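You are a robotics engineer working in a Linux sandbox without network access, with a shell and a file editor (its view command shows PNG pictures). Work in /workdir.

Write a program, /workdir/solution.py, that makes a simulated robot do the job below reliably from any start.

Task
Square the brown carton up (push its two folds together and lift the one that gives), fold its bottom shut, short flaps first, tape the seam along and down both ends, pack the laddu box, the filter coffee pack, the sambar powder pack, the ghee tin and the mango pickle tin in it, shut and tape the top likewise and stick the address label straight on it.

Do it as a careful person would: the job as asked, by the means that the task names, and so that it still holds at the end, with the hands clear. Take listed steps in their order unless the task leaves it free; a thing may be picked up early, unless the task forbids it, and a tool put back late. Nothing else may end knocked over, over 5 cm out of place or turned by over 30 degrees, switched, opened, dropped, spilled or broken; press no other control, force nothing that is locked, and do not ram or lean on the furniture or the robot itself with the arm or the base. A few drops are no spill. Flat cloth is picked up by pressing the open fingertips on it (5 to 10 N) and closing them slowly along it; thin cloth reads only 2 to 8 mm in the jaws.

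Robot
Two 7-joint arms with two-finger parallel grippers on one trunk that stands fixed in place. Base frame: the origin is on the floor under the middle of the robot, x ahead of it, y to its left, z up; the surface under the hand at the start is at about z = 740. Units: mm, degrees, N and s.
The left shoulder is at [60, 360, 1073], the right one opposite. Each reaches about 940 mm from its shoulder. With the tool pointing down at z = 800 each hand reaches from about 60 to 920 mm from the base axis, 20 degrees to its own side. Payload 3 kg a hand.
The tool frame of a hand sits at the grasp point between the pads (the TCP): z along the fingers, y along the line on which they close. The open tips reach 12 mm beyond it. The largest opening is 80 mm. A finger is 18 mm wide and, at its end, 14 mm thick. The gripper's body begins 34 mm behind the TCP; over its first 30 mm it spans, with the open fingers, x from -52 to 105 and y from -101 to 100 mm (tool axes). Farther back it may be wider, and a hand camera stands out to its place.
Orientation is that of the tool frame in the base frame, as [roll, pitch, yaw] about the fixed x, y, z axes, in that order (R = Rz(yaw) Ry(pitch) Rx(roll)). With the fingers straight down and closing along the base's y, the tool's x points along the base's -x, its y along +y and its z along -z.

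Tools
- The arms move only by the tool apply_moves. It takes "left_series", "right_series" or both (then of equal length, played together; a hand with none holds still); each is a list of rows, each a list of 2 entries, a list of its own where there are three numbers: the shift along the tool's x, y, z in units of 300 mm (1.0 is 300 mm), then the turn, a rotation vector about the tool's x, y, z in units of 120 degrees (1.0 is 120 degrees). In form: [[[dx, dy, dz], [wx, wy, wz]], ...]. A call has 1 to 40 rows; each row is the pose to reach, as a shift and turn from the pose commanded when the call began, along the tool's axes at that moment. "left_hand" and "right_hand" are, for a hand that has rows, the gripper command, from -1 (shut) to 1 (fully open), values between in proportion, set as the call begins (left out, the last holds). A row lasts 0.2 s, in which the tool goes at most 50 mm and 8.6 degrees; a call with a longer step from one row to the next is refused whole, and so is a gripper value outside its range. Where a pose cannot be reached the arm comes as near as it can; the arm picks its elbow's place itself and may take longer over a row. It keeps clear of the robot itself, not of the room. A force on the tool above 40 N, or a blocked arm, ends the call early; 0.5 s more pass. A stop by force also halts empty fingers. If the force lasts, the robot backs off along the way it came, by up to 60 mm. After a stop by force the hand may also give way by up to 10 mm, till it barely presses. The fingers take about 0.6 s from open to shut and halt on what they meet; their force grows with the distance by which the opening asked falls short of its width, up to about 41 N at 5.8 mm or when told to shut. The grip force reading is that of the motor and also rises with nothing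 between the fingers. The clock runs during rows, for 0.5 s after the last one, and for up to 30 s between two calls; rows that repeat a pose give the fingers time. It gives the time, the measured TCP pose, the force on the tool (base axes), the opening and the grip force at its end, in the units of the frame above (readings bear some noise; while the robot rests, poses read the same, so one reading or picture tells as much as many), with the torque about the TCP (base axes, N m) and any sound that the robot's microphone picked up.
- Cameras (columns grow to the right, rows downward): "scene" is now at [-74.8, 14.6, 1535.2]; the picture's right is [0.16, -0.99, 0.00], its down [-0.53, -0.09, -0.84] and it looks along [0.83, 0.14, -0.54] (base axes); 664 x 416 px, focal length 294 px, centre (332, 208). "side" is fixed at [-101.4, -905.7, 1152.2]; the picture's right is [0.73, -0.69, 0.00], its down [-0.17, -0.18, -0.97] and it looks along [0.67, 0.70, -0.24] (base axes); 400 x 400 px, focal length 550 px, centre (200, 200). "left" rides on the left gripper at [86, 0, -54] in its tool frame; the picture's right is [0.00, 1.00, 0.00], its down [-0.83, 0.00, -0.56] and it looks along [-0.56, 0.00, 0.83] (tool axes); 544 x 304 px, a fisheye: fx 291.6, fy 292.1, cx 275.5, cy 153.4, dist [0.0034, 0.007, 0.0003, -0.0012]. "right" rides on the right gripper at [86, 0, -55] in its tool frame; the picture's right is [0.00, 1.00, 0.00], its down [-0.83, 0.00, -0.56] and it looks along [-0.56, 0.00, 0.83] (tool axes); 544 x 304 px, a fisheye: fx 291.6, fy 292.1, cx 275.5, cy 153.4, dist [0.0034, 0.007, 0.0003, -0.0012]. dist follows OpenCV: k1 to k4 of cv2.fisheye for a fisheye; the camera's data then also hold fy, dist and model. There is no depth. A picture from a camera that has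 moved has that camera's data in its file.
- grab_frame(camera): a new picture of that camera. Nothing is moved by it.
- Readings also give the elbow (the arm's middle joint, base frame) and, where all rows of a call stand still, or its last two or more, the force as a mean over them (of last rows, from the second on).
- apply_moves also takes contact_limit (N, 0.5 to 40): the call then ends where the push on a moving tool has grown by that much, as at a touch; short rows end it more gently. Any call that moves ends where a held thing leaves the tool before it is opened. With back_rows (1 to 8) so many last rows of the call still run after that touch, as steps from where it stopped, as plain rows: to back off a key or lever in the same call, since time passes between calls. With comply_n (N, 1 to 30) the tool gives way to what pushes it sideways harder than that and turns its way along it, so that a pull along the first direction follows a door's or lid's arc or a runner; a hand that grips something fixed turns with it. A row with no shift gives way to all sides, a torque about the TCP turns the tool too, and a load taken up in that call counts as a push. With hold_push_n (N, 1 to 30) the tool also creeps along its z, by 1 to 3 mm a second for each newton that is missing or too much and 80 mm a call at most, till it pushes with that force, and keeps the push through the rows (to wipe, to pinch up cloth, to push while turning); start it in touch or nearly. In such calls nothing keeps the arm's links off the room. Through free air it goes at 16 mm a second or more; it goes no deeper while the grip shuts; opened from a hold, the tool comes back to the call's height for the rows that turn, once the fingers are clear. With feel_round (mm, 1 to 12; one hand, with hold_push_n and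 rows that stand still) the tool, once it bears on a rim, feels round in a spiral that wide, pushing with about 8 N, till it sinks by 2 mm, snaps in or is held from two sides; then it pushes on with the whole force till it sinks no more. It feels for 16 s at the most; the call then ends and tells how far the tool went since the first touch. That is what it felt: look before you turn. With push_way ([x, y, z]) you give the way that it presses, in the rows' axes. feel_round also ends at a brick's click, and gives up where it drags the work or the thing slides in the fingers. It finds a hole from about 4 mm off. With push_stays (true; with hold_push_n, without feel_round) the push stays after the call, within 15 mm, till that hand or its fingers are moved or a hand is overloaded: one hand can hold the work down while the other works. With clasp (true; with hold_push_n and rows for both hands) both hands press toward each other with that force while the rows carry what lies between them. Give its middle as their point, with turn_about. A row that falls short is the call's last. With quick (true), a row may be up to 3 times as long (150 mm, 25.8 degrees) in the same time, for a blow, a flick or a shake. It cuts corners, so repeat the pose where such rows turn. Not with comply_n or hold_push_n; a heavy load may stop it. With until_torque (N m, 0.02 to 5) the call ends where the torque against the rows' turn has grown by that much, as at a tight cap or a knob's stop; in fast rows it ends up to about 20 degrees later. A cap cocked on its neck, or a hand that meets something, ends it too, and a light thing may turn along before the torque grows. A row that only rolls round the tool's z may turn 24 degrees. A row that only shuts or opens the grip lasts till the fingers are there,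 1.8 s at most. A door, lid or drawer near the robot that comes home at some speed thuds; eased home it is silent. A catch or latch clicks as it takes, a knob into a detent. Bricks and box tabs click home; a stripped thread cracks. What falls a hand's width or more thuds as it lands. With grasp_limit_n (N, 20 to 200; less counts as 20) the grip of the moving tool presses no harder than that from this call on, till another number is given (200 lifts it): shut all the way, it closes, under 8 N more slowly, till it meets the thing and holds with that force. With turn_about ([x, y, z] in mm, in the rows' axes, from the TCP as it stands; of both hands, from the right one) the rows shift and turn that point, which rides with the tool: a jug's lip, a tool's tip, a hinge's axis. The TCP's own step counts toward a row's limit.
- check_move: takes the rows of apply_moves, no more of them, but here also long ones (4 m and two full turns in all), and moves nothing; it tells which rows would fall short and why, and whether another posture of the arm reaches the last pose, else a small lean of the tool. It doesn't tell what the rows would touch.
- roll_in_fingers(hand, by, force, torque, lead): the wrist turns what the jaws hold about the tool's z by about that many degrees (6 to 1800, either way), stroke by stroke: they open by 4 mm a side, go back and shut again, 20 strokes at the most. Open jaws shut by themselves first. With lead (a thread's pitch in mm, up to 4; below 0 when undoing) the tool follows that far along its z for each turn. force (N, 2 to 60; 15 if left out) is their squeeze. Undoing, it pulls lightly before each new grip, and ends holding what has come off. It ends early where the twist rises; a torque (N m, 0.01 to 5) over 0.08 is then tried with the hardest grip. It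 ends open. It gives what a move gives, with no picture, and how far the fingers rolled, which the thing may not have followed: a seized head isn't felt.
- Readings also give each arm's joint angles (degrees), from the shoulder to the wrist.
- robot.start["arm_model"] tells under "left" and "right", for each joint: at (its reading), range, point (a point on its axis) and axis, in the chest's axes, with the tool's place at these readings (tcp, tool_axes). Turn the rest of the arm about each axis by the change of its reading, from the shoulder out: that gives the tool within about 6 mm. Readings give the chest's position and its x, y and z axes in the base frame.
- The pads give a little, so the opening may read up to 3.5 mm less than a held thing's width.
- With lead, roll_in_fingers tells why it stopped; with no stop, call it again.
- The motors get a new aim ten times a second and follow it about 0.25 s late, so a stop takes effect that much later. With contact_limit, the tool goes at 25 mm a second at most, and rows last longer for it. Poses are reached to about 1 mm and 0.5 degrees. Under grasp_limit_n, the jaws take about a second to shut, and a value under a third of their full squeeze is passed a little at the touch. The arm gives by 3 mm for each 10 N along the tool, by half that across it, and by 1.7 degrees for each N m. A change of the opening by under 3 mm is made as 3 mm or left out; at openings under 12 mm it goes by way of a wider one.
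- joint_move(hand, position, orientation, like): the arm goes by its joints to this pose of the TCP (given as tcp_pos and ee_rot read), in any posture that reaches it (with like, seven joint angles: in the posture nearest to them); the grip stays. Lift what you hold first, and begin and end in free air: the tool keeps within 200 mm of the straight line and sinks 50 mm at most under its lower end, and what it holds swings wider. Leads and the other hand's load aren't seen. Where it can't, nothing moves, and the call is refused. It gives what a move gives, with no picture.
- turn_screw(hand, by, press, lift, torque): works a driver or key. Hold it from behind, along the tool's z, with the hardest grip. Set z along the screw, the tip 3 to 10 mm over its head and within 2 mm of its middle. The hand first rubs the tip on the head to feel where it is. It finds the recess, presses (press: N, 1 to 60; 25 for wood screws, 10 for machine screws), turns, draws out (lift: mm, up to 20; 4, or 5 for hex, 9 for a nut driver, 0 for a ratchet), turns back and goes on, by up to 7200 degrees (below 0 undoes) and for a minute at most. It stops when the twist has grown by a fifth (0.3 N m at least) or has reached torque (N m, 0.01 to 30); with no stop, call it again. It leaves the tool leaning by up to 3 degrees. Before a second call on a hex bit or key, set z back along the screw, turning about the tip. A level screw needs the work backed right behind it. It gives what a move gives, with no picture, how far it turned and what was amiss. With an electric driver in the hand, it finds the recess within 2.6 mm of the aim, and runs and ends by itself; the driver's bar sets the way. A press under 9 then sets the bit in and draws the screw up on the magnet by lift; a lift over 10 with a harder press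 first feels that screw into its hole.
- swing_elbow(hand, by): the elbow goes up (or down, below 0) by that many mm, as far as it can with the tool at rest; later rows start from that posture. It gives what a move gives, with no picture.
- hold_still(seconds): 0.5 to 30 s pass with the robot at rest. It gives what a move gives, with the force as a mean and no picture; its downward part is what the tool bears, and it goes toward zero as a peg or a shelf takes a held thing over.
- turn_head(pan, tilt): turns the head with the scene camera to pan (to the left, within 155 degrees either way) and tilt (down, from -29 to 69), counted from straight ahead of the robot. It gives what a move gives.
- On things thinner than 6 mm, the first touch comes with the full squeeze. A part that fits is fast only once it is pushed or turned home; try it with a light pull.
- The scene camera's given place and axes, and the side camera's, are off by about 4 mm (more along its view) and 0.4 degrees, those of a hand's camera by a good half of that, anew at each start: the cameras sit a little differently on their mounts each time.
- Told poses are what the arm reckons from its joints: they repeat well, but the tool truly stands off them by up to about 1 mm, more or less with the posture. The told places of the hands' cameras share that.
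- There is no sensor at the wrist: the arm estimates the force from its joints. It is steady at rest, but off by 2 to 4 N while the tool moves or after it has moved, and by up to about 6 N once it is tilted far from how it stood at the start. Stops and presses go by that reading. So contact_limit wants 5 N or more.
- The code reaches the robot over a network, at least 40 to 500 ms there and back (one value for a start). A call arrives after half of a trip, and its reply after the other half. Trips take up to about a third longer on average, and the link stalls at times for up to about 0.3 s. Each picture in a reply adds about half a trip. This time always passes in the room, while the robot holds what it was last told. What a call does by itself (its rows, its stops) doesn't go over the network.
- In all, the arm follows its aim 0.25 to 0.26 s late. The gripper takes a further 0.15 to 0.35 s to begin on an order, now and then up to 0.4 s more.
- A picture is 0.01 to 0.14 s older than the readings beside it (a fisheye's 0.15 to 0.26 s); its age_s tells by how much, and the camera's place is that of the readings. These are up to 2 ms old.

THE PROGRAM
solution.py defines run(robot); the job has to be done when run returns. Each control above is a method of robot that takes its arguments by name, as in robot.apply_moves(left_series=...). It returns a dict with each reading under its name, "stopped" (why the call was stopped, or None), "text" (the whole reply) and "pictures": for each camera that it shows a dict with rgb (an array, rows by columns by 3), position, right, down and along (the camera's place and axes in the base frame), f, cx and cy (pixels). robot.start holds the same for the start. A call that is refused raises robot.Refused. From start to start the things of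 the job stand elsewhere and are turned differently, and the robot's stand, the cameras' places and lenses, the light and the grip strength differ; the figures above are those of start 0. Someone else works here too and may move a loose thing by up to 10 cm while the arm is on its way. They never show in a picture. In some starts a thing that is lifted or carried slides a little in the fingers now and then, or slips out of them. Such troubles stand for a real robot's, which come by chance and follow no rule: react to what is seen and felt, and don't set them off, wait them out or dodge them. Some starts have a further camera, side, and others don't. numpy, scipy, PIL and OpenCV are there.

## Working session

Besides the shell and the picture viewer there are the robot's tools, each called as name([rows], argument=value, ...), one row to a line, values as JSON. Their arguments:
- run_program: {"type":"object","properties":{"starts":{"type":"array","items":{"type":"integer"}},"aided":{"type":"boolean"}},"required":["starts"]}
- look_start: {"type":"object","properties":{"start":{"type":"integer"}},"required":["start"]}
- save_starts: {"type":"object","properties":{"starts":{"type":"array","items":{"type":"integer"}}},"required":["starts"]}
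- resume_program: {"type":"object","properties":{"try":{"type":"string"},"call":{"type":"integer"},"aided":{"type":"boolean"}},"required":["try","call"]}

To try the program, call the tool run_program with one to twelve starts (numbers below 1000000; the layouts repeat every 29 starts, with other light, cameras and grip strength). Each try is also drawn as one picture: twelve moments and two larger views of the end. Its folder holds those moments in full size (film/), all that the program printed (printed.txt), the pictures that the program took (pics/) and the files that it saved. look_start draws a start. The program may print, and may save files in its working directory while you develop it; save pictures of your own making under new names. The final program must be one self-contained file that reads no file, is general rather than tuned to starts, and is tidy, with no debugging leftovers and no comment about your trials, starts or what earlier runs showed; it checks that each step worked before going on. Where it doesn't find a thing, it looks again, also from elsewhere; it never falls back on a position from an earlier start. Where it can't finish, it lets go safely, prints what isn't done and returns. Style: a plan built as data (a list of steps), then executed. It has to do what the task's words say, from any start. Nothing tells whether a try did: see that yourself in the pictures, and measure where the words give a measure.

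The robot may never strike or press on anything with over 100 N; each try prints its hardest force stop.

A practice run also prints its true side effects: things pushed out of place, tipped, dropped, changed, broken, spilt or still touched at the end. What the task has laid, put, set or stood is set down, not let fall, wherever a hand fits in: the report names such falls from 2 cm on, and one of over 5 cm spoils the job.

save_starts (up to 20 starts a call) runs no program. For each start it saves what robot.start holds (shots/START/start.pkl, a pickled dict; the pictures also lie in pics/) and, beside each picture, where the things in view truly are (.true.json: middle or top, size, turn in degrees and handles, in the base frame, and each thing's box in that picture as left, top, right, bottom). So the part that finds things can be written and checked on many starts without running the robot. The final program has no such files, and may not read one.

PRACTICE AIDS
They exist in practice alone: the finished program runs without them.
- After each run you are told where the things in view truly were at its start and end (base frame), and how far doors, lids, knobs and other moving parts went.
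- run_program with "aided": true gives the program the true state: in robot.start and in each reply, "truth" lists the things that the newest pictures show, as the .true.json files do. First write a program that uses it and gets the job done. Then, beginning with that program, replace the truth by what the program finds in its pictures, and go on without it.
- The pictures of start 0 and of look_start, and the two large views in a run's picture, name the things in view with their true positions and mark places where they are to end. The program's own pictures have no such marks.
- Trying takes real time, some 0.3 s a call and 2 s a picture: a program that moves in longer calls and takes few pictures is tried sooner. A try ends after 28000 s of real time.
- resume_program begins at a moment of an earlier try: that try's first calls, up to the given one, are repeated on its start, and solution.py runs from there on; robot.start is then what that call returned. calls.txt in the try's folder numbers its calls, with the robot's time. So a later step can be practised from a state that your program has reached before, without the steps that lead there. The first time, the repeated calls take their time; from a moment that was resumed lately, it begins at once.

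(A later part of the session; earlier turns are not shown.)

run_program(starts=[87,88,89,90,91,92,93,94,95,100], aided=true)

```text
start 87: the program ran to its end; ended at 1293 s after 586 calls; force stops 1, the hardest at 40 N; side effects: none; picture: runs/091_start87/film.png
truly, at the start (base frame, mm): brown carton middle [691.0, -83.0, 742.0], turned -103.0 degrees; laddu box middle [622.0, 234.0, 757.0], turned 3.0 degrees; brown carton inside top [648.0, -73.0, 818.0], turned -103.0 degrees; filter coffee pack middle [640.0, 135.0, 758.0], turned -11.0 degrees; sambar powder pack middle [863.0, 216.0, 755.0], turned 23.0 degrees; ghee tin middle [741.0, 135.0, 760.0], turned -68.0 degrees; mango pickle tin middle [884.0, 97.0, 760.0], turned -103.0 degrees; address label middle [912.0, -229.0, 815.0], turned -107.0 degrees; brown carton back bottom flap middle [572.0, -210.0, 751.0], turned to 0.0 degrees (shut 90.0, open 0.0); brown carton back wall middle [659.0, -229.0, 751.0], turned to 178.0 degrees (shut 90.0, open 0.0); brown carton right bottom flap middle [568.0, -245.0, 744.0], turned to -0.0 degrees (shut 90.0, open 0.0); brown carton back top flap middle [745.0, -249.0, 751.0], turned to 0.0 degrees (shut 90.0, open 0.0); brown carton front bottom flap middle [605.0, -64.0, 742.0], turned to 0.0 degrees (shut 90.0, open 0.0); brown carton left bottom flap middle [616.0, -30.0, 748.0], turned to 0.0 degrees (shut 90.0, open 0.0); brown carton left wall middle [699.0, -49.0, 748.0], turned to 2.0 degrees (shut 90.0, open 0.0); brown carton front top flap middle [778.0, -103.0, 742.0], turned to 0.0 degrees (shut 90.0, open 0.0)
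truly, at the end (base frame, mm): brown carton middle [741.0, -143.0, 792.0], turned -91.0 degrees; sambar powder pack middle [662.0, -109.0, 798.0], turned -1.0 degrees; address label middle [912.0, -229.0, 815.0], turned -107.0 degrees; brown carton right top flap middle [662.0, -218.0, 839.0], turned to 90.0 degrees (shut 90.0, open 0.0); brown carton left top flap middle [664.0, 4.0, 830.0], turned to -103.5 degrees (shut 90.0, open 0.0); brown carton back top flap middle [625.0, -146.0, 843.0], turned to 90.3 degrees (shut 90.0, open 0.0); brown carton right wall middle [663.0, -256.0, 792.0], turned to 88.2 degrees (shut 90.0, open 0.0); brown carton front top flap middle [703.0, -143.0, 843.0], turned to 90.2 degrees (shut 90.0, open 0.0); brown carton left wall middle [665.0, -33.0, 792.0], turned to 88.2 degrees (shut 90.0, open 0.0); brown carton back wall middle [587.0, -146.0, 792.0], turned to 91.8 degrees (shut 90.0, open 0.0)
truly, parts that move: brown carton back bottom flap turns from 90 (shut) to 0 (open) degrees: 0 at the start, 0 to 90.3 on the way, 90 at the end; brown carton back wall turns from 90 (shut) to 0 (open) degrees: 178 at the start, 45 to 178 on the way, 91.8 at the end; brown carton right bottom flap turns from 90 (shut) to 0 (open) degrees: -0 at the start, -0 to 138.8 on the way, 89.7 at the end; brown carton back top flap turns from 90 (shut) to 0 (open) degrees: 0 at the start, -100.4 to 90.3 on the way, 90.3 at the end; brown carton front bottom flap turns from 90 (shut) to 0 (open) degrees: 0 at the start, 0 to 90.3 on the way, 90 at the end; brown carton left bottom flap turns from 90 (shut) to 0 (open) degrees: 0 at the start, 0 to 136.6 on the way, 89.7 at the end; brown carton left wall turns from 90 (shut) to 0 (open) degrees: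 2 at the start, 2 to 135 on the way, 88.2 at the end; brown carton front top flap turns from 90 (shut) to 0 (open) degrees: 0 at the start, -101.5 to 90.3 on the way, 90.2 at the end
Trouble in 'pack the laddu box': the arm stopped: stopped in row 9 (left hand): the held thing left the tool; the commanded pose is now the measured one
Trouble in 'pack the filter coffee pack': the hand has landed on the filter coffee pack
Trouble in 'pack the sambar powder pack': the arm stopped: stopped in row 12 (left hand): the held thing left the tool; the commanded pose is now the measured one
Trouble in 'pack the sambar powder pack': the sambar powder pack is not to be seen at its place
Trouble in 'pack the sambar powder pack': the arm stopped: stopped in row 3 (left hand): the force on the tool passed its limit at 40 N (the readings are from after the stop); the commanded pose is now the measured one
Trouble in 'tape the top': the arm stopped: stopped in row 5 (right hand): the held thing left the tool; the commanded pose is now the measured one
Trouble in 'tape the top': there is no tape on the left end
Trouble in 'tape the top': there is no tape on the left end
Trouble in 'tape the top': there is no tape on the left end

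start 88: the program ran to its end; ended at 305 s after 154 calls; force stops 0; side effects: none; picture: runs/091_start88/film.png
truly, at the start (base frame, mm): brown carton middle [692.0, -106.0, 742.0], turned -77.0 degrees; laddu box middle [633.0, 288.0, 757.0], turned 5.0 degrees; brown carton inside top [649.0, -116.0, 818.0], turned -77.0 degrees; filter coffee pack middle [658.0, 123.0, 758.0], turned -9.0 degrees; sambar powder pack middle [823.0, 266.0, 755.0], turned -9.0 degrees; ghee tin middle [758.0, 144.0, 760.0], turned -66.0 degrees; mango pickle tin middle [868.0, 174.0, 760.0], turned -81.0 degrees; address label middle [894.0, -286.0, 815.0], turned -86.0 degrees; brown carton back bottom flap middle [638.0, -272.0, 751.0], turned to 0.0 degrees (shut 90.0, open 0.0); brown carton front bottom flap middle [606.0, -125.0, 742.0], turned to 0.0 degrees (shut 90.0, open 0.0); brown carton left bottom flap middle [602.0, -90.0, 748.0], turned to 0.0 degrees (shut 90.0, open 0.0); brown carton right bottom flap middle [650.0, -305.0, 744.0], turned to -0.0 degrees (shut 90.0, open 0.0); brown carton back wall middle [725.0, -252.0, 751.0], turned to 178.0 degrees (shut 90.0, open 0.0); brown carton left wall middle [685.0, -72.0, 748.0], turned to 2.0 degrees (shut 90.0, open 0.0); brown carton right wall middle [733.0, -287.0, 744.0], turned to 2.0 degrees (shut 90.0, open 0.0); brown carton back top flap middle [812.0, -233.0, 751.0], turned to 0.0 degrees (shut 90.0, open 0.0)
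truly, at the end (base frame, mm): brown carton middle [587.0, -185.0, 866.0], turned -94.0 degrees; laddu box middle [633.0, 288.0, 757.0], turned 5.0 degrees; brown carton inside top [664.0, -191.0, 911.0], turned -94.0 degrees; filter coffee pack middle [658.0, 123.0, 758.0], turned -9.0 degrees; sambar powder pack middle [823.0, 266.0, 755.0], turned -9.0 degrees; ghee tin middle [758.0, 144.0, 760.0], turned -66.0 degrees; mango pickle tin middle [868.0, 174.0, 760.0], turned -81.0 degrees; address label middle [894.0, -286.0, 815.0], turned -86.0 degrees; brown carton right bottom flap middle [658.0, -264.0, 913.0], turned to 90.0 degrees (shut 90.0, open 0.0); brown carton front bottom flap middle [625.0, -188.0, 917.0], turned to 90.3 degrees (shut 90.0, open 0.0); brown carton right wall middle [656.0, -302.0, 866.0], turned to 90.5 degrees (shut 90.0, open 0.0); brown carton back bottom flap middle [703.0, -193.0, 917.0], turned to 90.3 degrees (shut 90.0, open 0.0); brown carton left bottom flap middle [670.0, -117.0, 913.0], turned to 90.0 degrees (shut 90.0, open 0.0); brown carton back wall middle [741.0, -195.0, 866.0], turned to 89.5 degrees (shut 90.0, open 0.0); brown carton left wall middle [673.0, -79.0, 866.0], turned to 90.5 degrees (shut 90.0, open 0.0); brown carton right top flap middle [655.0, -302.0, 782.0], turned to 0.0 degrees (shut 90.0, open 0.0)
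truly, parts that move: brown carton back bottom flap turns from 90 (shut) to 0 (open) degrees: 0 at the start, 0 to 90.3 on the way, 90.3 at the end; brown carton front bottom flap turns from 90 (shut) to 0 (open) degrees: 0 at the start, 0 to 90.3 on the way, 90.3 at the end; brown carton left bottom flap turns from 90 (shut) to 0 (open) degrees: 0 at the start, 0 to 141 on the way, 90 at the end; brown carton right bottom flap turns from 90 (shut) to 0 (open) degrees: -0 at the start, -0.1 to 134.8 on the way, 90 at the end; brown carton back wall turns from 90 (shut) to 0 (open) degrees: 178 at the start, 45.8 to 178 on the way, 89.5 at the end; brown carton left wall turns from 90 (shut) to 0 (open) degrees: 2 at the start, 2 to 134.2 on the way, 90.5 at the end; brown carton right wall turns from 90 (shut) to 0 (open) degrees: 2 at the start, 2 to 134.2 on the way, 90.5 at the end; brown carton back top flap turns from 90 (shut) to 0 (open) degrees: 0 at the start, -0.1 to 2.6 on the way, 2.6 at the end
Trouble in 'tape the bottom': the arm stopped: stopped in row 35 (right hand): the held thing left the tool; the commanded pose is now the measured one
Trouble in 'tape the bottom': the tape gun is not to be seen at its place
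Trouble in 'tape the bottom': cannot find the tape gun
Trouble in 'tape the bottom': the tape gun is not to be seen at its place

start 89: the program ran to its end; ended at 877 s after 381 calls; force stops 0; side effects: none; picture: runs/091_start89/film.png
truly, at the start (base frame, mm): brown carton middle [678.0, -86.0, 742.0], turned -83.0 degrees; laddu box middle [645.0, 296.0, 757.0], turned 11.0 degrees; brown carton inside top [634.0, -91.0, 818.0], turned -83.0 degrees; filter coffee pack middle [660.0, 121.0, 758.0], turned -2.0 degrees; sambar powder pack middle [839.0, 240.0, 755.0], turned -23.0 degrees; ghee tin middle [753.0, 148.0, 760.0], turned -94.0 degrees; mango pickle tin middle [843.0, 135.0, 760.0], turned -89.0 degrees; address label middle [901.0, -281.0, 815.0], turned -118.0 degrees; brown carton back bottom flap middle [608.0, -245.0, 751.0], turned to 0.0 degrees (shut 90.0, open 0.0); brown carton back wall middle [696.0, -234.0, 751.0], turned to 178.0 degrees (shut 90.0, open 0.0); brown carton front bottom flap middle [590.0, -96.0, 742.0], turned to 0.0 degrees (shut 90.0, open 0.0); brown carton back top flap middle [784.0, -224.0, 751.0], turned to 0.0 degrees (shut 90.0, open 0.0); brown carton left bottom flap middle [590.0, -61.0, 748.0], turned to 0.0 degrees (shut 90.0, open 0.0); brown carton left wall middle [674.0, -51.0, 748.0], turned to 2.0 degrees (shut 90.0, open 0.0); brown carton front top flap middle [766.0, -75.0, 742.0], turned to 0.0 degrees (shut 90.0, open 0.0); brown carton left top flap middle [758.0, -41.0, 748.0], turned to 0.0 degrees (shut 90.0, open 0.0)
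truly, at the end (base frame, mm): brown carton middle [759.0, 64.0, 792.0], turned -95.0 degrees; address label middle [646.0, 78.0, 845.0], turned -5.0 degrees; brown carton back top flap middle [644.0, 68.0, 843.0], turned to 90.1 degrees (shut 90.0, open 0.0); brown carton left top flap middle [690.0, 141.0, 839.0], turned to 89.8 degrees (shut 90.0, open 0.0); brown carton front top flap middle [721.0, 67.0, 843.0], turned to 90.0 degrees (shut 90.0, open 0.0); brown carton right top flap middle [674.0, -6.0, 839.0], turned to 89.8 degrees (shut 90.0, open 0.0); brown carton back wall middle [605.0, 71.0, 792.0], turned to 92.4 degrees (shut 90.0, open 0.0); brown carton left wall middle [692.0, 179.0, 792.0], turned to 87.6 degrees (shut 90.0, open 0.0); brown carton right wall middle [672.0, -44.0, 792.0], turned to 87.6 degrees (shut 90.0, open 0.0)
truly, parts that move: brown carton back bottom flap turns from 90 (shut) to 0 (open) degrees: 0 at the start, 0 to 90.3 on the way, 90 at the end; brown carton back wall turns from 90 (shut) to 0 (open) degrees: 178 at the start, 45 to 178 on the way, 92.4 at the end; brown carton front bottom flap turns from 90 (shut) to 0 (open) degrees: 0 at the start, 0 to 90.3 on the way, 90 at the end; brown carton back top flap turns from 90 (shut) to 0 (open) degrees: 0 at the start, -101 to 90.2 on the way, 90.1 at the end; brown carton left bottom flap turns from 90 (shut) to 0 (open) degrees: 0 at the start, 0 to 128.7 on the way, 89.7 at the end; brown carton left wall turns from 90 (shut) to 0 (open) degrees: 2 at the start, 2 to 135 on the way, 87.6 at the end; brown carton front top flap turns from 90 (shut) to 0 (open) degrees: 0 at the start, -100.8 to 90.1 on the way, 90 at the end; brown carton left top flap turns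 from 90 (shut) to 0 (open) degrees: 0 at the start, -103.7 to 101 on the way, 89.8 at the end
Trouble in 'pack the laddu box': the hand has landed on the laddu box

start 90: the program ran to its end; ended at 874 s after 374 calls; force stops 0; side effects: none; picture: runs/091_start90/film.png
truly, at the start (base frame, mm): brown carton middle [735.0, -113.0, 742.0], turned -123.0 degrees; laddu box middle [655.0, 303.0, 757.0], turned 23.0 degrees; brown carton inside top [698.0, -88.0, 818.0], turned -123.0 degrees; filter coffee pack middle [652.0, 180.0, 758.0], turned -22.0 degrees; sambar powder pack middle [797.0, 273.0, 755.0], turned -3.0 degrees; ghee tin middle [795.0, 98.0, 760.0], turned -91.0 degrees; mango pickle tin middle [866.0, 195.0, 760.0], turned -87.0 degrees; address label middle [897.0, -261.0, 815.0], turned -88.0 degrees; brown carton back bottom flap middle [579.0, -190.0, 751.0], turned to 0.0 degrees (shut 90.0, open 0.0); brown carton right bottom flap middle [563.0, -221.0, 744.0], turned to -0.0 degrees (shut 90.0, open 0.0); brown carton back wall middle [653.0, -238.0, 751.0], turned to 178.0 degrees (shut 90.0, open 0.0); brown carton back top flap middle [727.0, -287.0, 751.0], turned to 0.0 degrees (shut 90.0, open 0.0); brown carton front bottom flap middle [661.0, -64.0, 742.0], turned to 0.0 degrees (shut 90.0, open 0.0); brown carton left bottom flap middle [683.0, -37.0, 748.0], turned to 0.0 degrees (shut 90.0, open 0.0); brown carton left wall middle [754.0, -83.0, 748.0], turned to 2.0 degrees (shut 90.0, open 0.0); brown carton front top flap middle [809.0, -161.0, 742.0], turned to 0.0 degrees (shut 90.0, open 0.0)
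truly, at the end (base frame, mm): brown carton middle [755.0, -84.0, 792.0], turned -96.0 degrees; address label middle [643.0, -72.0, 845.0], turned -5.0 degrees; brown carton left top flap middle [687.0, -6.0, 839.0], turned to 89.9 degrees (shut 90.0, open 0.0); brown carton right top flap middle [670.0, -152.0, 839.0], turned to 89.9 degrees (shut 90.0, open 0.0); brown carton back top flap middle [640.0, -77.0, 843.0], turned to 90.2 degrees (shut 90.0, open 0.0); brown carton left wall middle [689.0, 33.0, 792.0], turned to 88.1 degrees (shut 90.0, open 0.0); brown carton front top flap middle [717.0, -80.0, 843.0], turned to 90.2 degrees (shut 90.0, open 0.0); brown carton right wall middle [668.0, -190.0, 792.0], turned to 88.1 degrees (shut 90.0, open 0.0); brown carton back wall middle [602.0, -74.0, 792.0], turned to 91.9 degrees (shut 90.0, open 0.0); red tape gun middle [739.0, -475.0, 769.0], turned 4.0 degrees
truly, parts that move: brown carton back bottom flap turns from 90 (shut) to 0 (open) degrees: 0 at the start, 0 to 90.3 on the way, 90 at the end; brown carton right bottom flap turns from 90 (shut) to 0 (open) degrees: -0 at the start, -0.1 to 136 on the way, 89.7 at the end; brown carton back wall turns from 90 (shut) to 0 (open) degrees: 178 at the start, 45 to 178 on the way, 91.9 at the end; brown carton back top flap turns from 90 (shut) to 0 (open) degrees: 0 at the start, -100.3 to 90.3 on the way, 90.2 at the end; brown carton front bottom flap turns from 90 (shut) to 0 (open) degrees: 0 at the start, 0 to 90.3 on the way, 90 at the end; brown carton left bottom flap turns from 90 (shut) to 0 (open) degrees: 0 at the start, 0 to 138 on the way, 89.7 at the end; brown carton left wall turns from 90 (shut) to 0 (open) degrees: 2 at the start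, 2 to 135 on the way, 88.1 at the end; brown carton front top flap turns from 90 (shut) to 0 (open) degrees: 0 at the start, -101.5 to 90.3 on the way, 90.2 at the end

start 91: the program ran to its end; ended at 964 s after 421 calls; force stops 0; side effects: none; picture: runs/091_start91/film.png
truly, at the start (base frame, mm): brown carton middle [671.0, -128.0, 742.0], turned -88.0 degrees; laddu box middle [702.0, 211.0, 757.0], turned -15.0 degrees; brown carton inside top [627.0, -130.0, 818.0], turned -88.0 degrees; filter coffee pack middle [702.0, 62.0, 758.0], turned 18.0 degrees; sambar powder pack middle [827.0, 226.0, 755.0], turned -6.0 degrees; ghee tin middle [804.0, 50.0, 760.0], turned -96.0 degrees; mango pickle tin middle [881.0, 113.0, 760.0], turned -80.0 degrees; address label middle [963.0, -311.0, 815.0], turned -118.0 degrees; brown carton back bottom flap middle [588.0, -281.0, 751.0], turned to 0.0 degrees (shut 90.0, open 0.0); brown carton right bottom flap middle [593.0, -316.0, 744.0], turned to -0.0 degrees (shut 90.0, open 0.0); brown carton back wall middle [676.0, -278.0, 751.0], turned to 178.0 degrees (shut 90.0, open 0.0); brown carton right wall middle [678.0, -313.0, 744.0], turned to 2.0 degrees (shut 90.0, open 0.0); brown carton back top flap middle [765.0, -275.0, 751.0], turned to 0.0 degrees (shut 90.0, open 0.0); brown carton front bottom flap middle [583.0, -131.0, 742.0], turned to 0.0 degrees (shut 90.0, open 0.0); brown carton right top flap middle [762.0, -310.0, 744.0], turned to -0.0 degrees (shut 90.0, open 0.0); brown carton left bottom flap middle [585.0, -96.0, 748.0], turned to 0.0 degrees (shut 90.0, open 0.0)
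truly, at the end (base frame, mm): brown carton middle [766.0, 68.0, 792.0], turned -95.0 degrees; address label middle [656.0, 75.0, 845.0], turned -5.0 degrees; brown carton back top flap middle [651.0, 73.0, 843.0], turned to 90.2 degrees (shut 90.0, open 0.0); brown carton left top flap middle [696.0, 145.0, 839.0], turned to 89.9 degrees (shut 90.0, open 0.0); brown carton front top flap middle [728.0, 71.0, 843.0], turned to 90.2 degrees (shut 90.0, open 0.0); brown carton right top flap middle [683.0, -1.0, 839.0], turned to 89.9 degrees (shut 90.0, open 0.0); brown carton back wall middle [613.0, 77.0, 792.0], turned to 91.4 degrees (shut 90.0, open 0.0); brown carton left wall middle [698.0, 184.0, 792.0], turned to 88.6 degrees (shut 90.0, open 0.0); brown carton right wall middle [680.0, -39.0, 792.0], turned to 88.6 degrees (shut 90.0, open 0.0)
truly, parts that move: brown carton back bottom flap turns from 90 (shut) to 0 (open) degrees: 0 at the start, 0 to 90.3 on the way, 90 at the end; brown carton right bottom flap turns from 90 (shut) to 0 (open) degrees: -0 at the start, -0.2 to 136.6 on the way, 89.7 at the end; brown carton back wall turns from 90 (shut) to 0 (open) degrees: 178 at the start, 45.4 to 178 on the way, 91.4 at the end; brown carton right wall turns from 90 (shut) to 0 (open) degrees: 2 at the start, 2 to 134.6 on the way, 88.6 at the end; brown carton back top flap turns from 90 (shut) to 0 (open) degrees: 0 at the start, -101.6 to 90.3 on the way, 90.2 at the end; brown carton front bottom flap turns from 90 (shut) to 0 (open) degrees: 0 at the start, 0 to 90.3 on the way, 90 at the end; brown carton right top flap turns from 90 (shut) to 0 (open) degrees: -0 at the start, -104 to 101.6 on the way, 89.9 at the end; brown carton left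 bottom flap turns from 90 (shut) to 0 (open) degrees: 0 at the start, 0 to 138.5 on the way, 89.7 at the end

start 92: the program ran to its end; ended at 992 s after 427 calls; force stops 0; side effects: none; picture: runs/091_start92/film.png
truly, at the start (base frame, mm): brown carton middle [678.0, -94.0, 742.0], turned -96.0 degrees; laddu box middle [629.0, 221.0, 757.0], turned -1.0 degrees; brown carton inside top [634.0, -90.0, 818.0], turned -96.0 degrees; filter coffee pack middle [651.0, 107.0, 758.0], turned 5.0 degrees; sambar powder pack middle [868.0, 180.0, 755.0], turned 28.0 degrees; ghee tin middle [756.0, 130.0, 760.0], turned -103.0 degrees; mango pickle tin middle [889.0, 64.0, 760.0], turned -63.0 degrees; address label middle [914.0, -191.0, 815.0], turned -107.0 degrees; brown carton back bottom flap middle [574.0, -234.0, 751.0], turned to 0.0 degrees (shut 90.0, open 0.0); brown carton right bottom flap middle [575.0, -270.0, 744.0], turned to -0.0 degrees (shut 90.0, open 0.0); brown carton back wall middle [663.0, -243.0, 751.0], turned to 178.0 degrees (shut 90.0, open 0.0); brown carton back top flap middle [751.0, -252.0, 751.0], turned to 0.0 degrees (shut 90.0, open 0.0); brown carton front bottom flap middle [590.0, -85.0, 742.0], turned to 0.0 degrees (shut 90.0, open 0.0); brown carton left bottom flap middle [597.0, -51.0, 748.0], turned to 0.0 degrees (shut 90.0, open 0.0); brown carton left wall middle [681.0, -59.0, 748.0], turned to 2.0 degrees (shut 90.0, open 0.0); brown carton front top flap middle [766.0, -103.0, 742.0], turned to 0.0 degrees (shut 90.0, open 0.0)
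truly, at the end (base frame, mm): brown carton middle [773.0, 77.0, 792.0], turned -95.0 degrees; address label middle [666.0, 81.0, 845.0], turned -5.0 degrees; brown carton back top flap middle [657.0, 84.0, 843.0], turned to 90.0 degrees (shut 90.0, open 0.0); brown carton left top flap middle [703.0, 155.0, 839.0], turned to 89.7 degrees (shut 90.0, open 0.0); brown carton front top flap middle [735.0, 81.0, 843.0], turned to 90.0 degrees (shut 90.0, open 0.0); brown carton right top flap middle [688.0, 9.0, 839.0], turned to 89.7 degrees (shut 90.0, open 0.0); brown carton back wall middle [619.0, 87.0, 792.0], turned to 91.6 degrees (shut 90.0, open 0.0); brown carton left wall middle [706.0, 193.0, 792.0], turned to 88.4 degrees (shut 90.0, open 0.0); brown carton right wall middle [686.0, -29.0, 792.0], turned to 88.4 degrees (shut 90.0, open 0.0); red tape gun middle [767.0, -465.0, 769.0], turned -7.0 degrees
truly, parts that move: brown carton back bottom flap turns from 90 (shut) to 0 (open) degrees: 0 at the start, -0.3 to 90.3 on the way, 90 at the end; brown carton right bottom flap turns from 90 (shut) to 0 (open) degrees: -0 at the start, -0.1 to 137.3 on the way, 89.7 at the end; brown carton back wall turns from 90 (shut) to 0 (open) degrees: 178 at the start, 45 to 178 on the way, 91.6 at the end; brown carton back top flap turns from 90 (shut) to 0 (open) degrees: 0 at the start, -102.2 to 90.1 on the way, 90 at the end; brown carton front bottom flap turns from 90 (shut) to 0 (open) degrees: 0 at the start, 0 to 90.3 on the way, 90 at the end; brown carton left bottom flap turns from 90 (shut) to 0 (open) degrees: 0 at the start, 0 to 138.6 on the way, 89.7 at the end; brown carton left wall turns from 90 (shut) to 0 (open) degrees: 2 at the start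, 2 to 135 on the way, 88.4 at the end; brown carton front top flap turns from 90 (shut) to 0 (open) degrees: 0 at the start, -101.8 to 90 on the way, 90 at the end
Trouble in 'pack the sambar powder pack': the arm stopped: stopped in row 5 (left hand): the held thing left the tool; the commanded pose is now the measured one

start 93: the program ran to its end; ended at 885 s after 366 calls; force stops 0; side effects: none; picture: runs/091_start93/film.png
truly, at the start (base frame, mm): brown carton middle [699.0, -58.0, 742.0], turned -105.0 degrees; laddu box middle [612.0, 271.0, 757.0], turned 4.0 degrees; brown carton inside top [656.0, -46.0, 818.0], turned -105.0 degrees; filter coffee pack middle [630.0, 131.0, 758.0], turned 6.0 degrees; sambar powder pack middle [757.0, 293.0, 755.0], turned -29.0 degrees; ghee tin middle [782.0, 161.0, 760.0], turned -59.0 degrees; mango pickle tin middle [879.0, 143.0, 760.0], turned -126.0 degrees; address label middle [959.0, -299.0, 815.0], turned -104.0 degrees; brown carton back wall middle [659.0, -203.0, 751.0], turned to 178.0 degrees (shut 90.0, open 0.0); brown carton back bottom flap middle [574.0, -179.0, 751.0], turned to 0.0 degrees (shut 90.0, open 0.0); brown carton right wall middle [650.0, -237.0, 744.0], turned to 2.0 degrees (shut 90.0, open 0.0); brown carton right bottom flap middle [568.0, -214.0, 744.0], turned to -0.0 degrees (shut 90.0, open 0.0); brown carton back top flap middle [745.0, -226.0, 751.0], turned to 0.0 degrees (shut 90.0, open 0.0); brown carton right top flap middle [732.0, -259.0, 744.0], turned to -0.0 degrees (shut 90.0, open 0.0); brown carton front bottom flap middle [613.0, -34.0, 742.0], turned to 0.0 degrees (shut 90.0, open 0.0); brown carton left wall middle [708.0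, -24.0, 748.0], turned to 2.0 degrees (shut 90.0, open 0.0)
truly, at the end (base frame, mm): brown carton middle [755.0, -35.0, 792.0], turned -97.0 degrees; address label middle [646.0, -20.0, 845.0], turned -7.0 degrees; brown carton left top flap middle [689.0, 45.0, 839.0], turned to 89.9 degrees (shut 90.0, open 0.0); brown carton back top flap middle [640.0, -27.0, 843.0], turned to 90.2 degrees (shut 90.0, open 0.0); brown carton front top flap middle [717.0, -30.0, 843.0], turned to 90.2 degrees (shut 90.0, open 0.0); brown carton left wall middle [692.0, 83.0, 792.0], turned to 87.5 degrees (shut 90.0, open 0.0); brown carton back wall middle [602.0, -22.0, 792.0], turned to 92.5 degrees (shut 90.0, open 0.0); brown carton right top flap middle [668.0, -101.0, 839.0], turned to 89.9 degrees (shut 90.0, open 0.0); brown carton right wall middle [665.0, -139.0, 792.0], turned to 87.5 degrees (shut 90.0, open 0.0)
truly, parts that move: brown carton back wall turns from 90 (shut) to 0 (open) degrees: 178 at the start, 45 to 178 on the way, 92.5 at the end; brown carton back bottom flap turns from 90 (shut) to 0 (open) degrees: 0 at the start, 0 to 90.3 on the way, 90 at the end; brown carton right wall turns from 90 (shut) to 0 (open) degrees: 2 at the start, 2 to 135 on the way, 87.5 at the end; brown carton right bottom flap turns from 90 (shut) to 0 (open) degrees: -0 at the start, -0.1 to 141.6 on the way, 89.7 at the end; brown carton back top flap turns from 90 (shut) to 0 (open) degrees: 0 at the start, -100.1 to 90.3 on the way, 90.2 at the end; brown carton right top flap turns from 90 (shut) to 0 (open) degrees: -0 at the start, -104.4 to 101.7 on the way, 89.9 at the end; brown carton front bottom flap turns from 90 (shut) to 0 (open) degrees: 0 at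 the start, 0 to 90.3 on the way, 90 at the end; brown carton left wall turns from 90 (shut) to 0 (open) degrees: 2 at the start, 2 to 135 on the way, 87.5 at the end

start 94: the program ran to its end; ended at 349 s after 153 calls; force stops 0; side effects: none; picture: runs/091_start94/film.png
truly, at the start (base frame, mm): brown carton middle [690.0, -77.0, 742.0], turned -105.0 degrees; laddu box middle [640.0, 273.0, 757.0], turned 21.0 degrees; brown carton inside top [647.0, -66.0, 818.0], turned -105.0 degrees; filter coffee pack middle [645.0, 107.0, 758.0], turned 4.0 degrees; sambar powder pack middle [819.0, 269.0, 755.0], turned -13.0 degrees; ghee tin middle [747.0, 169.0, 760.0], turned -93.0 degrees; mango pickle tin middle [841.0, 146.0, 760.0], turned -59.0 degrees; address label middle [897.0, -246.0, 815.0], turned -94.0 degrees; brown carton back wall middle [651.0, -222.0, 751.0], turned to 178.0 degrees (shut 90.0, open 0.0); brown carton back bottom flap middle [565.0, -199.0, 751.0], turned to 0.0 degrees (shut 90.0, open 0.0); brown carton right bottom flap middle [560.0, -234.0, 744.0], turned to -0.0 degrees (shut 90.0, open 0.0); brown carton back top flap middle [737.0, -245.0, 751.0], turned to 0.0 degrees (shut 90.0, open 0.0); brown carton front bottom flap middle [605.0, -54.0, 742.0], turned to 0.0 degrees (shut 90.0, open 0.0); brown carton left wall middle [700.0, -43.0, 748.0], turned to 2.0 degrees (shut 90.0, open 0.0); brown carton front top flap middle [776.0, -101.0, 742.0], turned to 0.0 degrees (shut 90.0, open 0.0); brown carton left bottom flap middle [618.0, -21.0, 748.0], turned to 0.0 degrees (shut 90.0, open 0.0)
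truly, at the end (base frame, mm): brown carton middle [539.0, -594.0, 866.0], turned -85.0 degrees; laddu box middle [640.0, 273.0, 757.0], turned 21.0 degrees; brown carton inside top [616.0, -588.0, 911.0], turned -85.0 degrees; filter coffee pack middle [639.0, 128.0, 758.0], turned 22.0 degrees; sambar powder pack middle [819.0, 269.0, 755.0], turned -13.0 degrees; ghee tin middle [747.0, 169.0, 760.0], turned -93.0 degrees; mango pickle tin middle [841.0, 146.0, 760.0], turned -59.0 degrees; address label middle [897.0, -246.0, 815.0], turned -94.0 degrees; brown carton left bottom flap middle [608.0, -518.0, 913.0], turned to 90.0 degrees (shut 90.0, open 0.0); brown carton left wall middle [606.0, -479.0, 866.0], turned to 87.4 degrees (shut 90.0, open 0.0); brown carton front bottom flap middle [577.0, -591.0, 917.0], turned to 90.3 degrees (shut 90.0, open 0.0); brown carton back bottom flap middle [655.0, -591.0, 917.0], turned to 90.3 degrees (shut 90.0, open 0.0); red tape gun middle [631.0, -360.0, 767.0], turned -19.0 degrees; brown carton back wall middle [693.0, -587.0, 866.0], turned to 92.6 degrees (shut 90.0, open 0.0); brown carton left top flap middle [606.0, -479.0, 782.0], turned to -0.1 degrees (shut 90.0, open 0.0); brown carton right bottom flap middle [624.0, -664.0, 913.0], turned to 90.0 degrees (shut 90.0, open 0.0)
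truly, parts that move: brown carton back wall turns from 90 (shut) to 0 (open) degrees: 178 at the start, 45 to 178 on the way, 92.6 at the end; brown carton back bottom flap turns from 90 (shut) to 0 (open) degrees: 0 at the start, 0 to 90.3 on the way, 90.3 at the end; brown carton right bottom flap turns from 90 (shut) to 0 (open) degrees: -0 at the start, -0.1 to 145.1 on the way, 90 at the end; brown carton back top flap turns from 90 (shut) to 0 (open) degrees: 0 at the start, 0 to 0.7 on the way, 0.7 at the end; brown carton front bottom flap turns from 90 (shut) to 0 (open) degrees: 0 at the start, 0 to 90.3 on the way, 90.3 at the end; brown carton left wall turns from 90 (shut) to 0 (open) degrees: 2 at the start, 2 to 135 on the way, 87.4 at the end; brown carton front top flap turns from 90 (shut) to 0 (open) degrees: 0 at the start, 0 to 3.2 on the way, 1.7 at the end; brown carton left bottom flap turns from 90 (shut) to 0 (open) degrees: 0 at the start, 0 to 127.8 on the way, 90 at the end
Trouble in 'tape the bottom': the arm stopped: stopped in row 16 (right hand): the held thing left the tool; the commanded pose is now the measured one
Trouble in 'tape the bottom': the tape gun is not to be seen at its place
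Trouble in 'tape the bottom': cannot find the tape gun
Trouble in 'tape the bottom': the tape gun is not to be seen at its place

start 95: the program ran to its end; ended at 957 s after 436 calls; force stops 0; side effects: none; picture: runs/091_start95/film.png
truly, at the start (base frame, mm): brown carton middle [707.0, -99.0, 742.0], turned -108.0 degrees; laddu box middle [622.0, 257.0, 757.0], turned 33.0 degrees; brown carton inside top [664.0, -85.0, 818.0], turned -108.0 degrees; filter coffee pack middle [616.0, 112.0, 758.0], turned 15.0 degrees; sambar powder pack middle [824.0, 225.0, 755.0], turned 23.0 degrees; ghee tin middle [766.0, 113.0, 760.0], turned -89.0 degrees; mango pickle tin middle [852.0, 111.0, 760.0], turned -107.0 degrees; address label middle [944.0, -316.0, 815.0], turned -70.0 degrees; brown carton back bottom flap middle [576.0, -214.0, 751.0], turned to 0.0 degrees (shut 90.0, open 0.0); brown carton right bottom flap middle [569.0, -248.0, 744.0], turned to -0.0 degrees (shut 90.0, open 0.0); brown carton back wall middle [660.0, -241.0, 751.0], turned to 178.0 degrees (shut 90.0, open 0.0); brown carton back top flap middle [745.0, -269.0, 751.0], turned to 0.0 degrees (shut 90.0, open 0.0); brown carton front bottom flap middle [622.0, -71.0, 742.0], turned to 0.0 degrees (shut 90.0, open 0.0); brown carton left bottom flap middle [637.0, -39.0, 748.0], turned to 0.0 degrees (shut 90.0, open 0.0); brown carton left wall middle [717.0, -65.0, 748.0], turned to 2.0 degrees (shut 90.0, open 0.0); brown carton front top flap middle [791.0, -126.0, 742.0], turned to 0.0 degrees (shut 90.0, open 0.0)
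truly, at the end (base frame, mm): brown carton middle [756.0, -142.0, 792.0], turned -94.0 degrees; address label middle [645.0, -142.0, 845.0], turned -4.0 degrees; brown carton right top flap middle [672.0, -213.0, 839.0], turned to 89.9 degrees (shut 90.0, open 0.0); brown carton back top flap middle [641.0, -140.0, 843.0], turned to 90.2 degrees (shut 90.0, open 0.0); brown carton right wall middle [671.0, -251.0, 792.0], turned to 87.5 degrees (shut 90.0, open 0.0); brown carton left top flap middle [687.0, -66.0, 839.0], turned to 89.9 degrees (shut 90.0, open 0.0); brown carton front top flap middle [718.0, -139.0, 843.0], turned to 90.2 degrees (shut 90.0, open 0.0); brown carton left wall middle [688.0, -28.0, 792.0], turned to 87.4 degrees (shut 90.0, open 0.0); brown carton back wall middle [603.0, -137.0, 792.0], turned to 92.6 degrees (shut 90.0, open 0.0)
truly, parts that move: brown carton back bottom flap turns from 90 (shut) to 0 (open) degrees: 0 at the start, -0.1 to 90.3 on the way, 90 at the end; brown carton right bottom flap turns from 90 (shut) to 0 (open) degrees: -0 at the start, -0.1 to 142.7 on the way, 89.7 at the end; brown carton back wall turns from 90 (shut) to 0 (open) degrees: 178 at the start, 45 to 178 on the way, 92.6 at the end; brown carton back top flap turns from 90 (shut) to 0 (open) degrees: 0 at the start, -100.8 to 90.3 on the way, 90.2 at the end; brown carton front bottom flap turns from 90 (shut) to 0 (open) degrees: 0 at the start, 0 to 90.3 on the way, 90 at the end; brown carton left bottom flap turns from 90 (shut) to 0 (open) degrees: 0 at the start, 0 to 132.8 on the way, 89.7 at the end; brown carton left wall turns from 90 (shut) to 0 (open) degrees: 2 at the start, 2 to 135 on the way, 87.4 at the end; brown carton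 front top flap turns from 90 (shut) to 0 (open) degrees: 0 at the start, -101.7 to 90.3 on the way, 90.2 at the end
Trouble in 'pack the laddu box': the arm stopped: stopped in row 10 (left hand): the held thing left the tool; the commanded pose is now the measured one
Trouble in 'tape the top': the arm stopped: stopped in row 4 (right hand): the held thing left the tool; the commanded pose is now the measured one
Trouble in 'tape the top': the arm stopped: stopped in row 10 (right hand): the held thing left the tool; the commanded pose is now the measured one

start 100: the program ran to its end; ended at 393 s after 201 calls; force stops 0; side effects: none; picture: runs/091_start100/film.png
truly, at the start (base frame, mm): brown carton middle [650.0, -264.0, 742.0], turned -65.0 degrees; laddu box middle [649.0, 27.0, 757.0], turned 18.0 degrees; brown carton inside top [610.0, -283.0, 818.0], turned -65.0 degrees; filter coffee pack middle [606.0, -88.0, 758.0], turned -13.0 degrees; sambar powder pack middle [790.0, 79.0, 755.0], turned -3.0 degrees; ghee tin middle [768.0, -72.0, 760.0], turned -116.0 degrees; mango pickle tin middle [887.0, -29.0, 760.0], turned -111.0 degrees; address label middle [914.0, -450.0, 815.0], turned -103.0 degrees; brown carton back bottom flap middle [634.0, -438.0, 751.0], turned to 0.0 degrees (shut 90.0, open 0.0); brown carton right bottom flap middle [653.0, -468.0, 744.0], turned to -0.0 degrees (shut 90.0, open 0.0); brown carton front bottom flap middle [570.0, -302.0, 742.0], turned to 0.0 degrees (shut 90.0, open 0.0); brown carton left bottom flap middle [558.0, -269.0, 748.0], turned to 0.0 degrees (shut 90.0, open 0.0); brown carton back wall middle [714.0, -399.0, 751.0], turned to 178.0 degrees (shut 90.0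, open 0.0); brown carton left wall middle [635.0, -232.0, 748.0], turned to 2.0 degrees (shut 90.0, open 0.0); brown carton back top flap middle [795.0, -361.0, 751.0], turned to 0.0 degrees (shut 90.0, open 0.0); brown carton left top flap middle [712.0, -196.0, 748.0], turned to 0.0 degrees (shut 90.0, open 0.0)
truly, at the end (base frame, mm): brown carton middle [582.0, -143.0, 866.0], turned -90.0 degrees; laddu box middle [652.0, 114.0, 757.0], turned -12.0 degrees; brown carton inside top [659.0, -143.0, 911.0], turned -90.0 degrees; filter coffee pack middle [605.0, 214.0, 758.0], turned -11.0 degrees; sambar powder pack middle [778.0, 254.0, 755.0], turned -11.0 degrees; ghee tin middle [784.0, 75.0, 760.0], turned -107.0 degrees; mango pickle tin middle [774.0, 170.0, 760.0], turned -96.0 degrees; address label middle [914.0, -450.0, 815.0], turned -103.0 degrees; brown carton right bottom flap middle [660.0, -220.0, 914.0], turned to 88.7 degrees (shut 90.0, open 0.0); brown carton front bottom flap middle [583.0, -143.0, 955.0], turned to 1.3 degrees (shut 90.0, open 0.0); brown carton right wall middle [659.0, -258.0, 866.0], turned to 87.5 degrees (shut 90.0, open 0.0); brown carton back bottom flap middle [706.0, -150.0, 941.0], turned to 50.7 degrees (shut 90.0, open 0.0); brown carton left bottom flap middle [657.0, -73.0, 917.0], turned to 85.0 degrees (shut 90.0, open 0.0); brown carton left wall middle [659.0, -35.0, 866.0], turned to 87.5 degrees (shut 90.0, open 0.0); brown carton back wall middle [735.0, -150.0, 866.0], turned to 92.5 degrees (shut 90.0, open 0.0); brown carton right top flap middle [658.0, -258.0, 782.0], turned to 0.0 degrees (shut 90.0, open 0.0)
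truly, parts that move: brown carton back bottom flap turns from 90 (shut) to 0 (open) degrees: 0 at the start, 0 to 87.6 on the way, 50.7 at the end; brown carton right bottom flap turns from 90 (shut) to 0 (open) degrees: -0 at the start, -0 to 147.1 on the way, 88.7 at the end; brown carton front bottom flap turns from 90 (shut) to 0 (open) degrees: 0 at the start, 0 to 1.4 on the way, 1.3 at the end; brown carton left bottom flap turns from 90 (shut) to 0 (open) degrees: 0 at the start, 0 to 128.4 on the way, 85 at the end; brown carton back wall turns from 90 (shut) to 0 (open) degrees: 178 at the start, 45 to 178 on the way, 92.5 at the end; brown carton left wall turns from 90 (shut) to 0 (open) degrees: 2 at the start, 2 to 135 on the way, 87.5 at the end; brown carton back top flap turns from 90 (shut) to 0 (open) degrees: 0 at the start, 0 to 0 on the way, 0 at the end; brown carton left top flap turns from 90 (shut) to 0 (open) degrees: 0 at the start, 0 to 0 on the way, -0 at the end
Trouble in 'clear the work area': the hand has landed on the laddu box
Trouble in 'fold the bottom shut': the flap is not in the jaws
Trouble in 'fold the bottom shut': the carton is not to be seen at its place
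```

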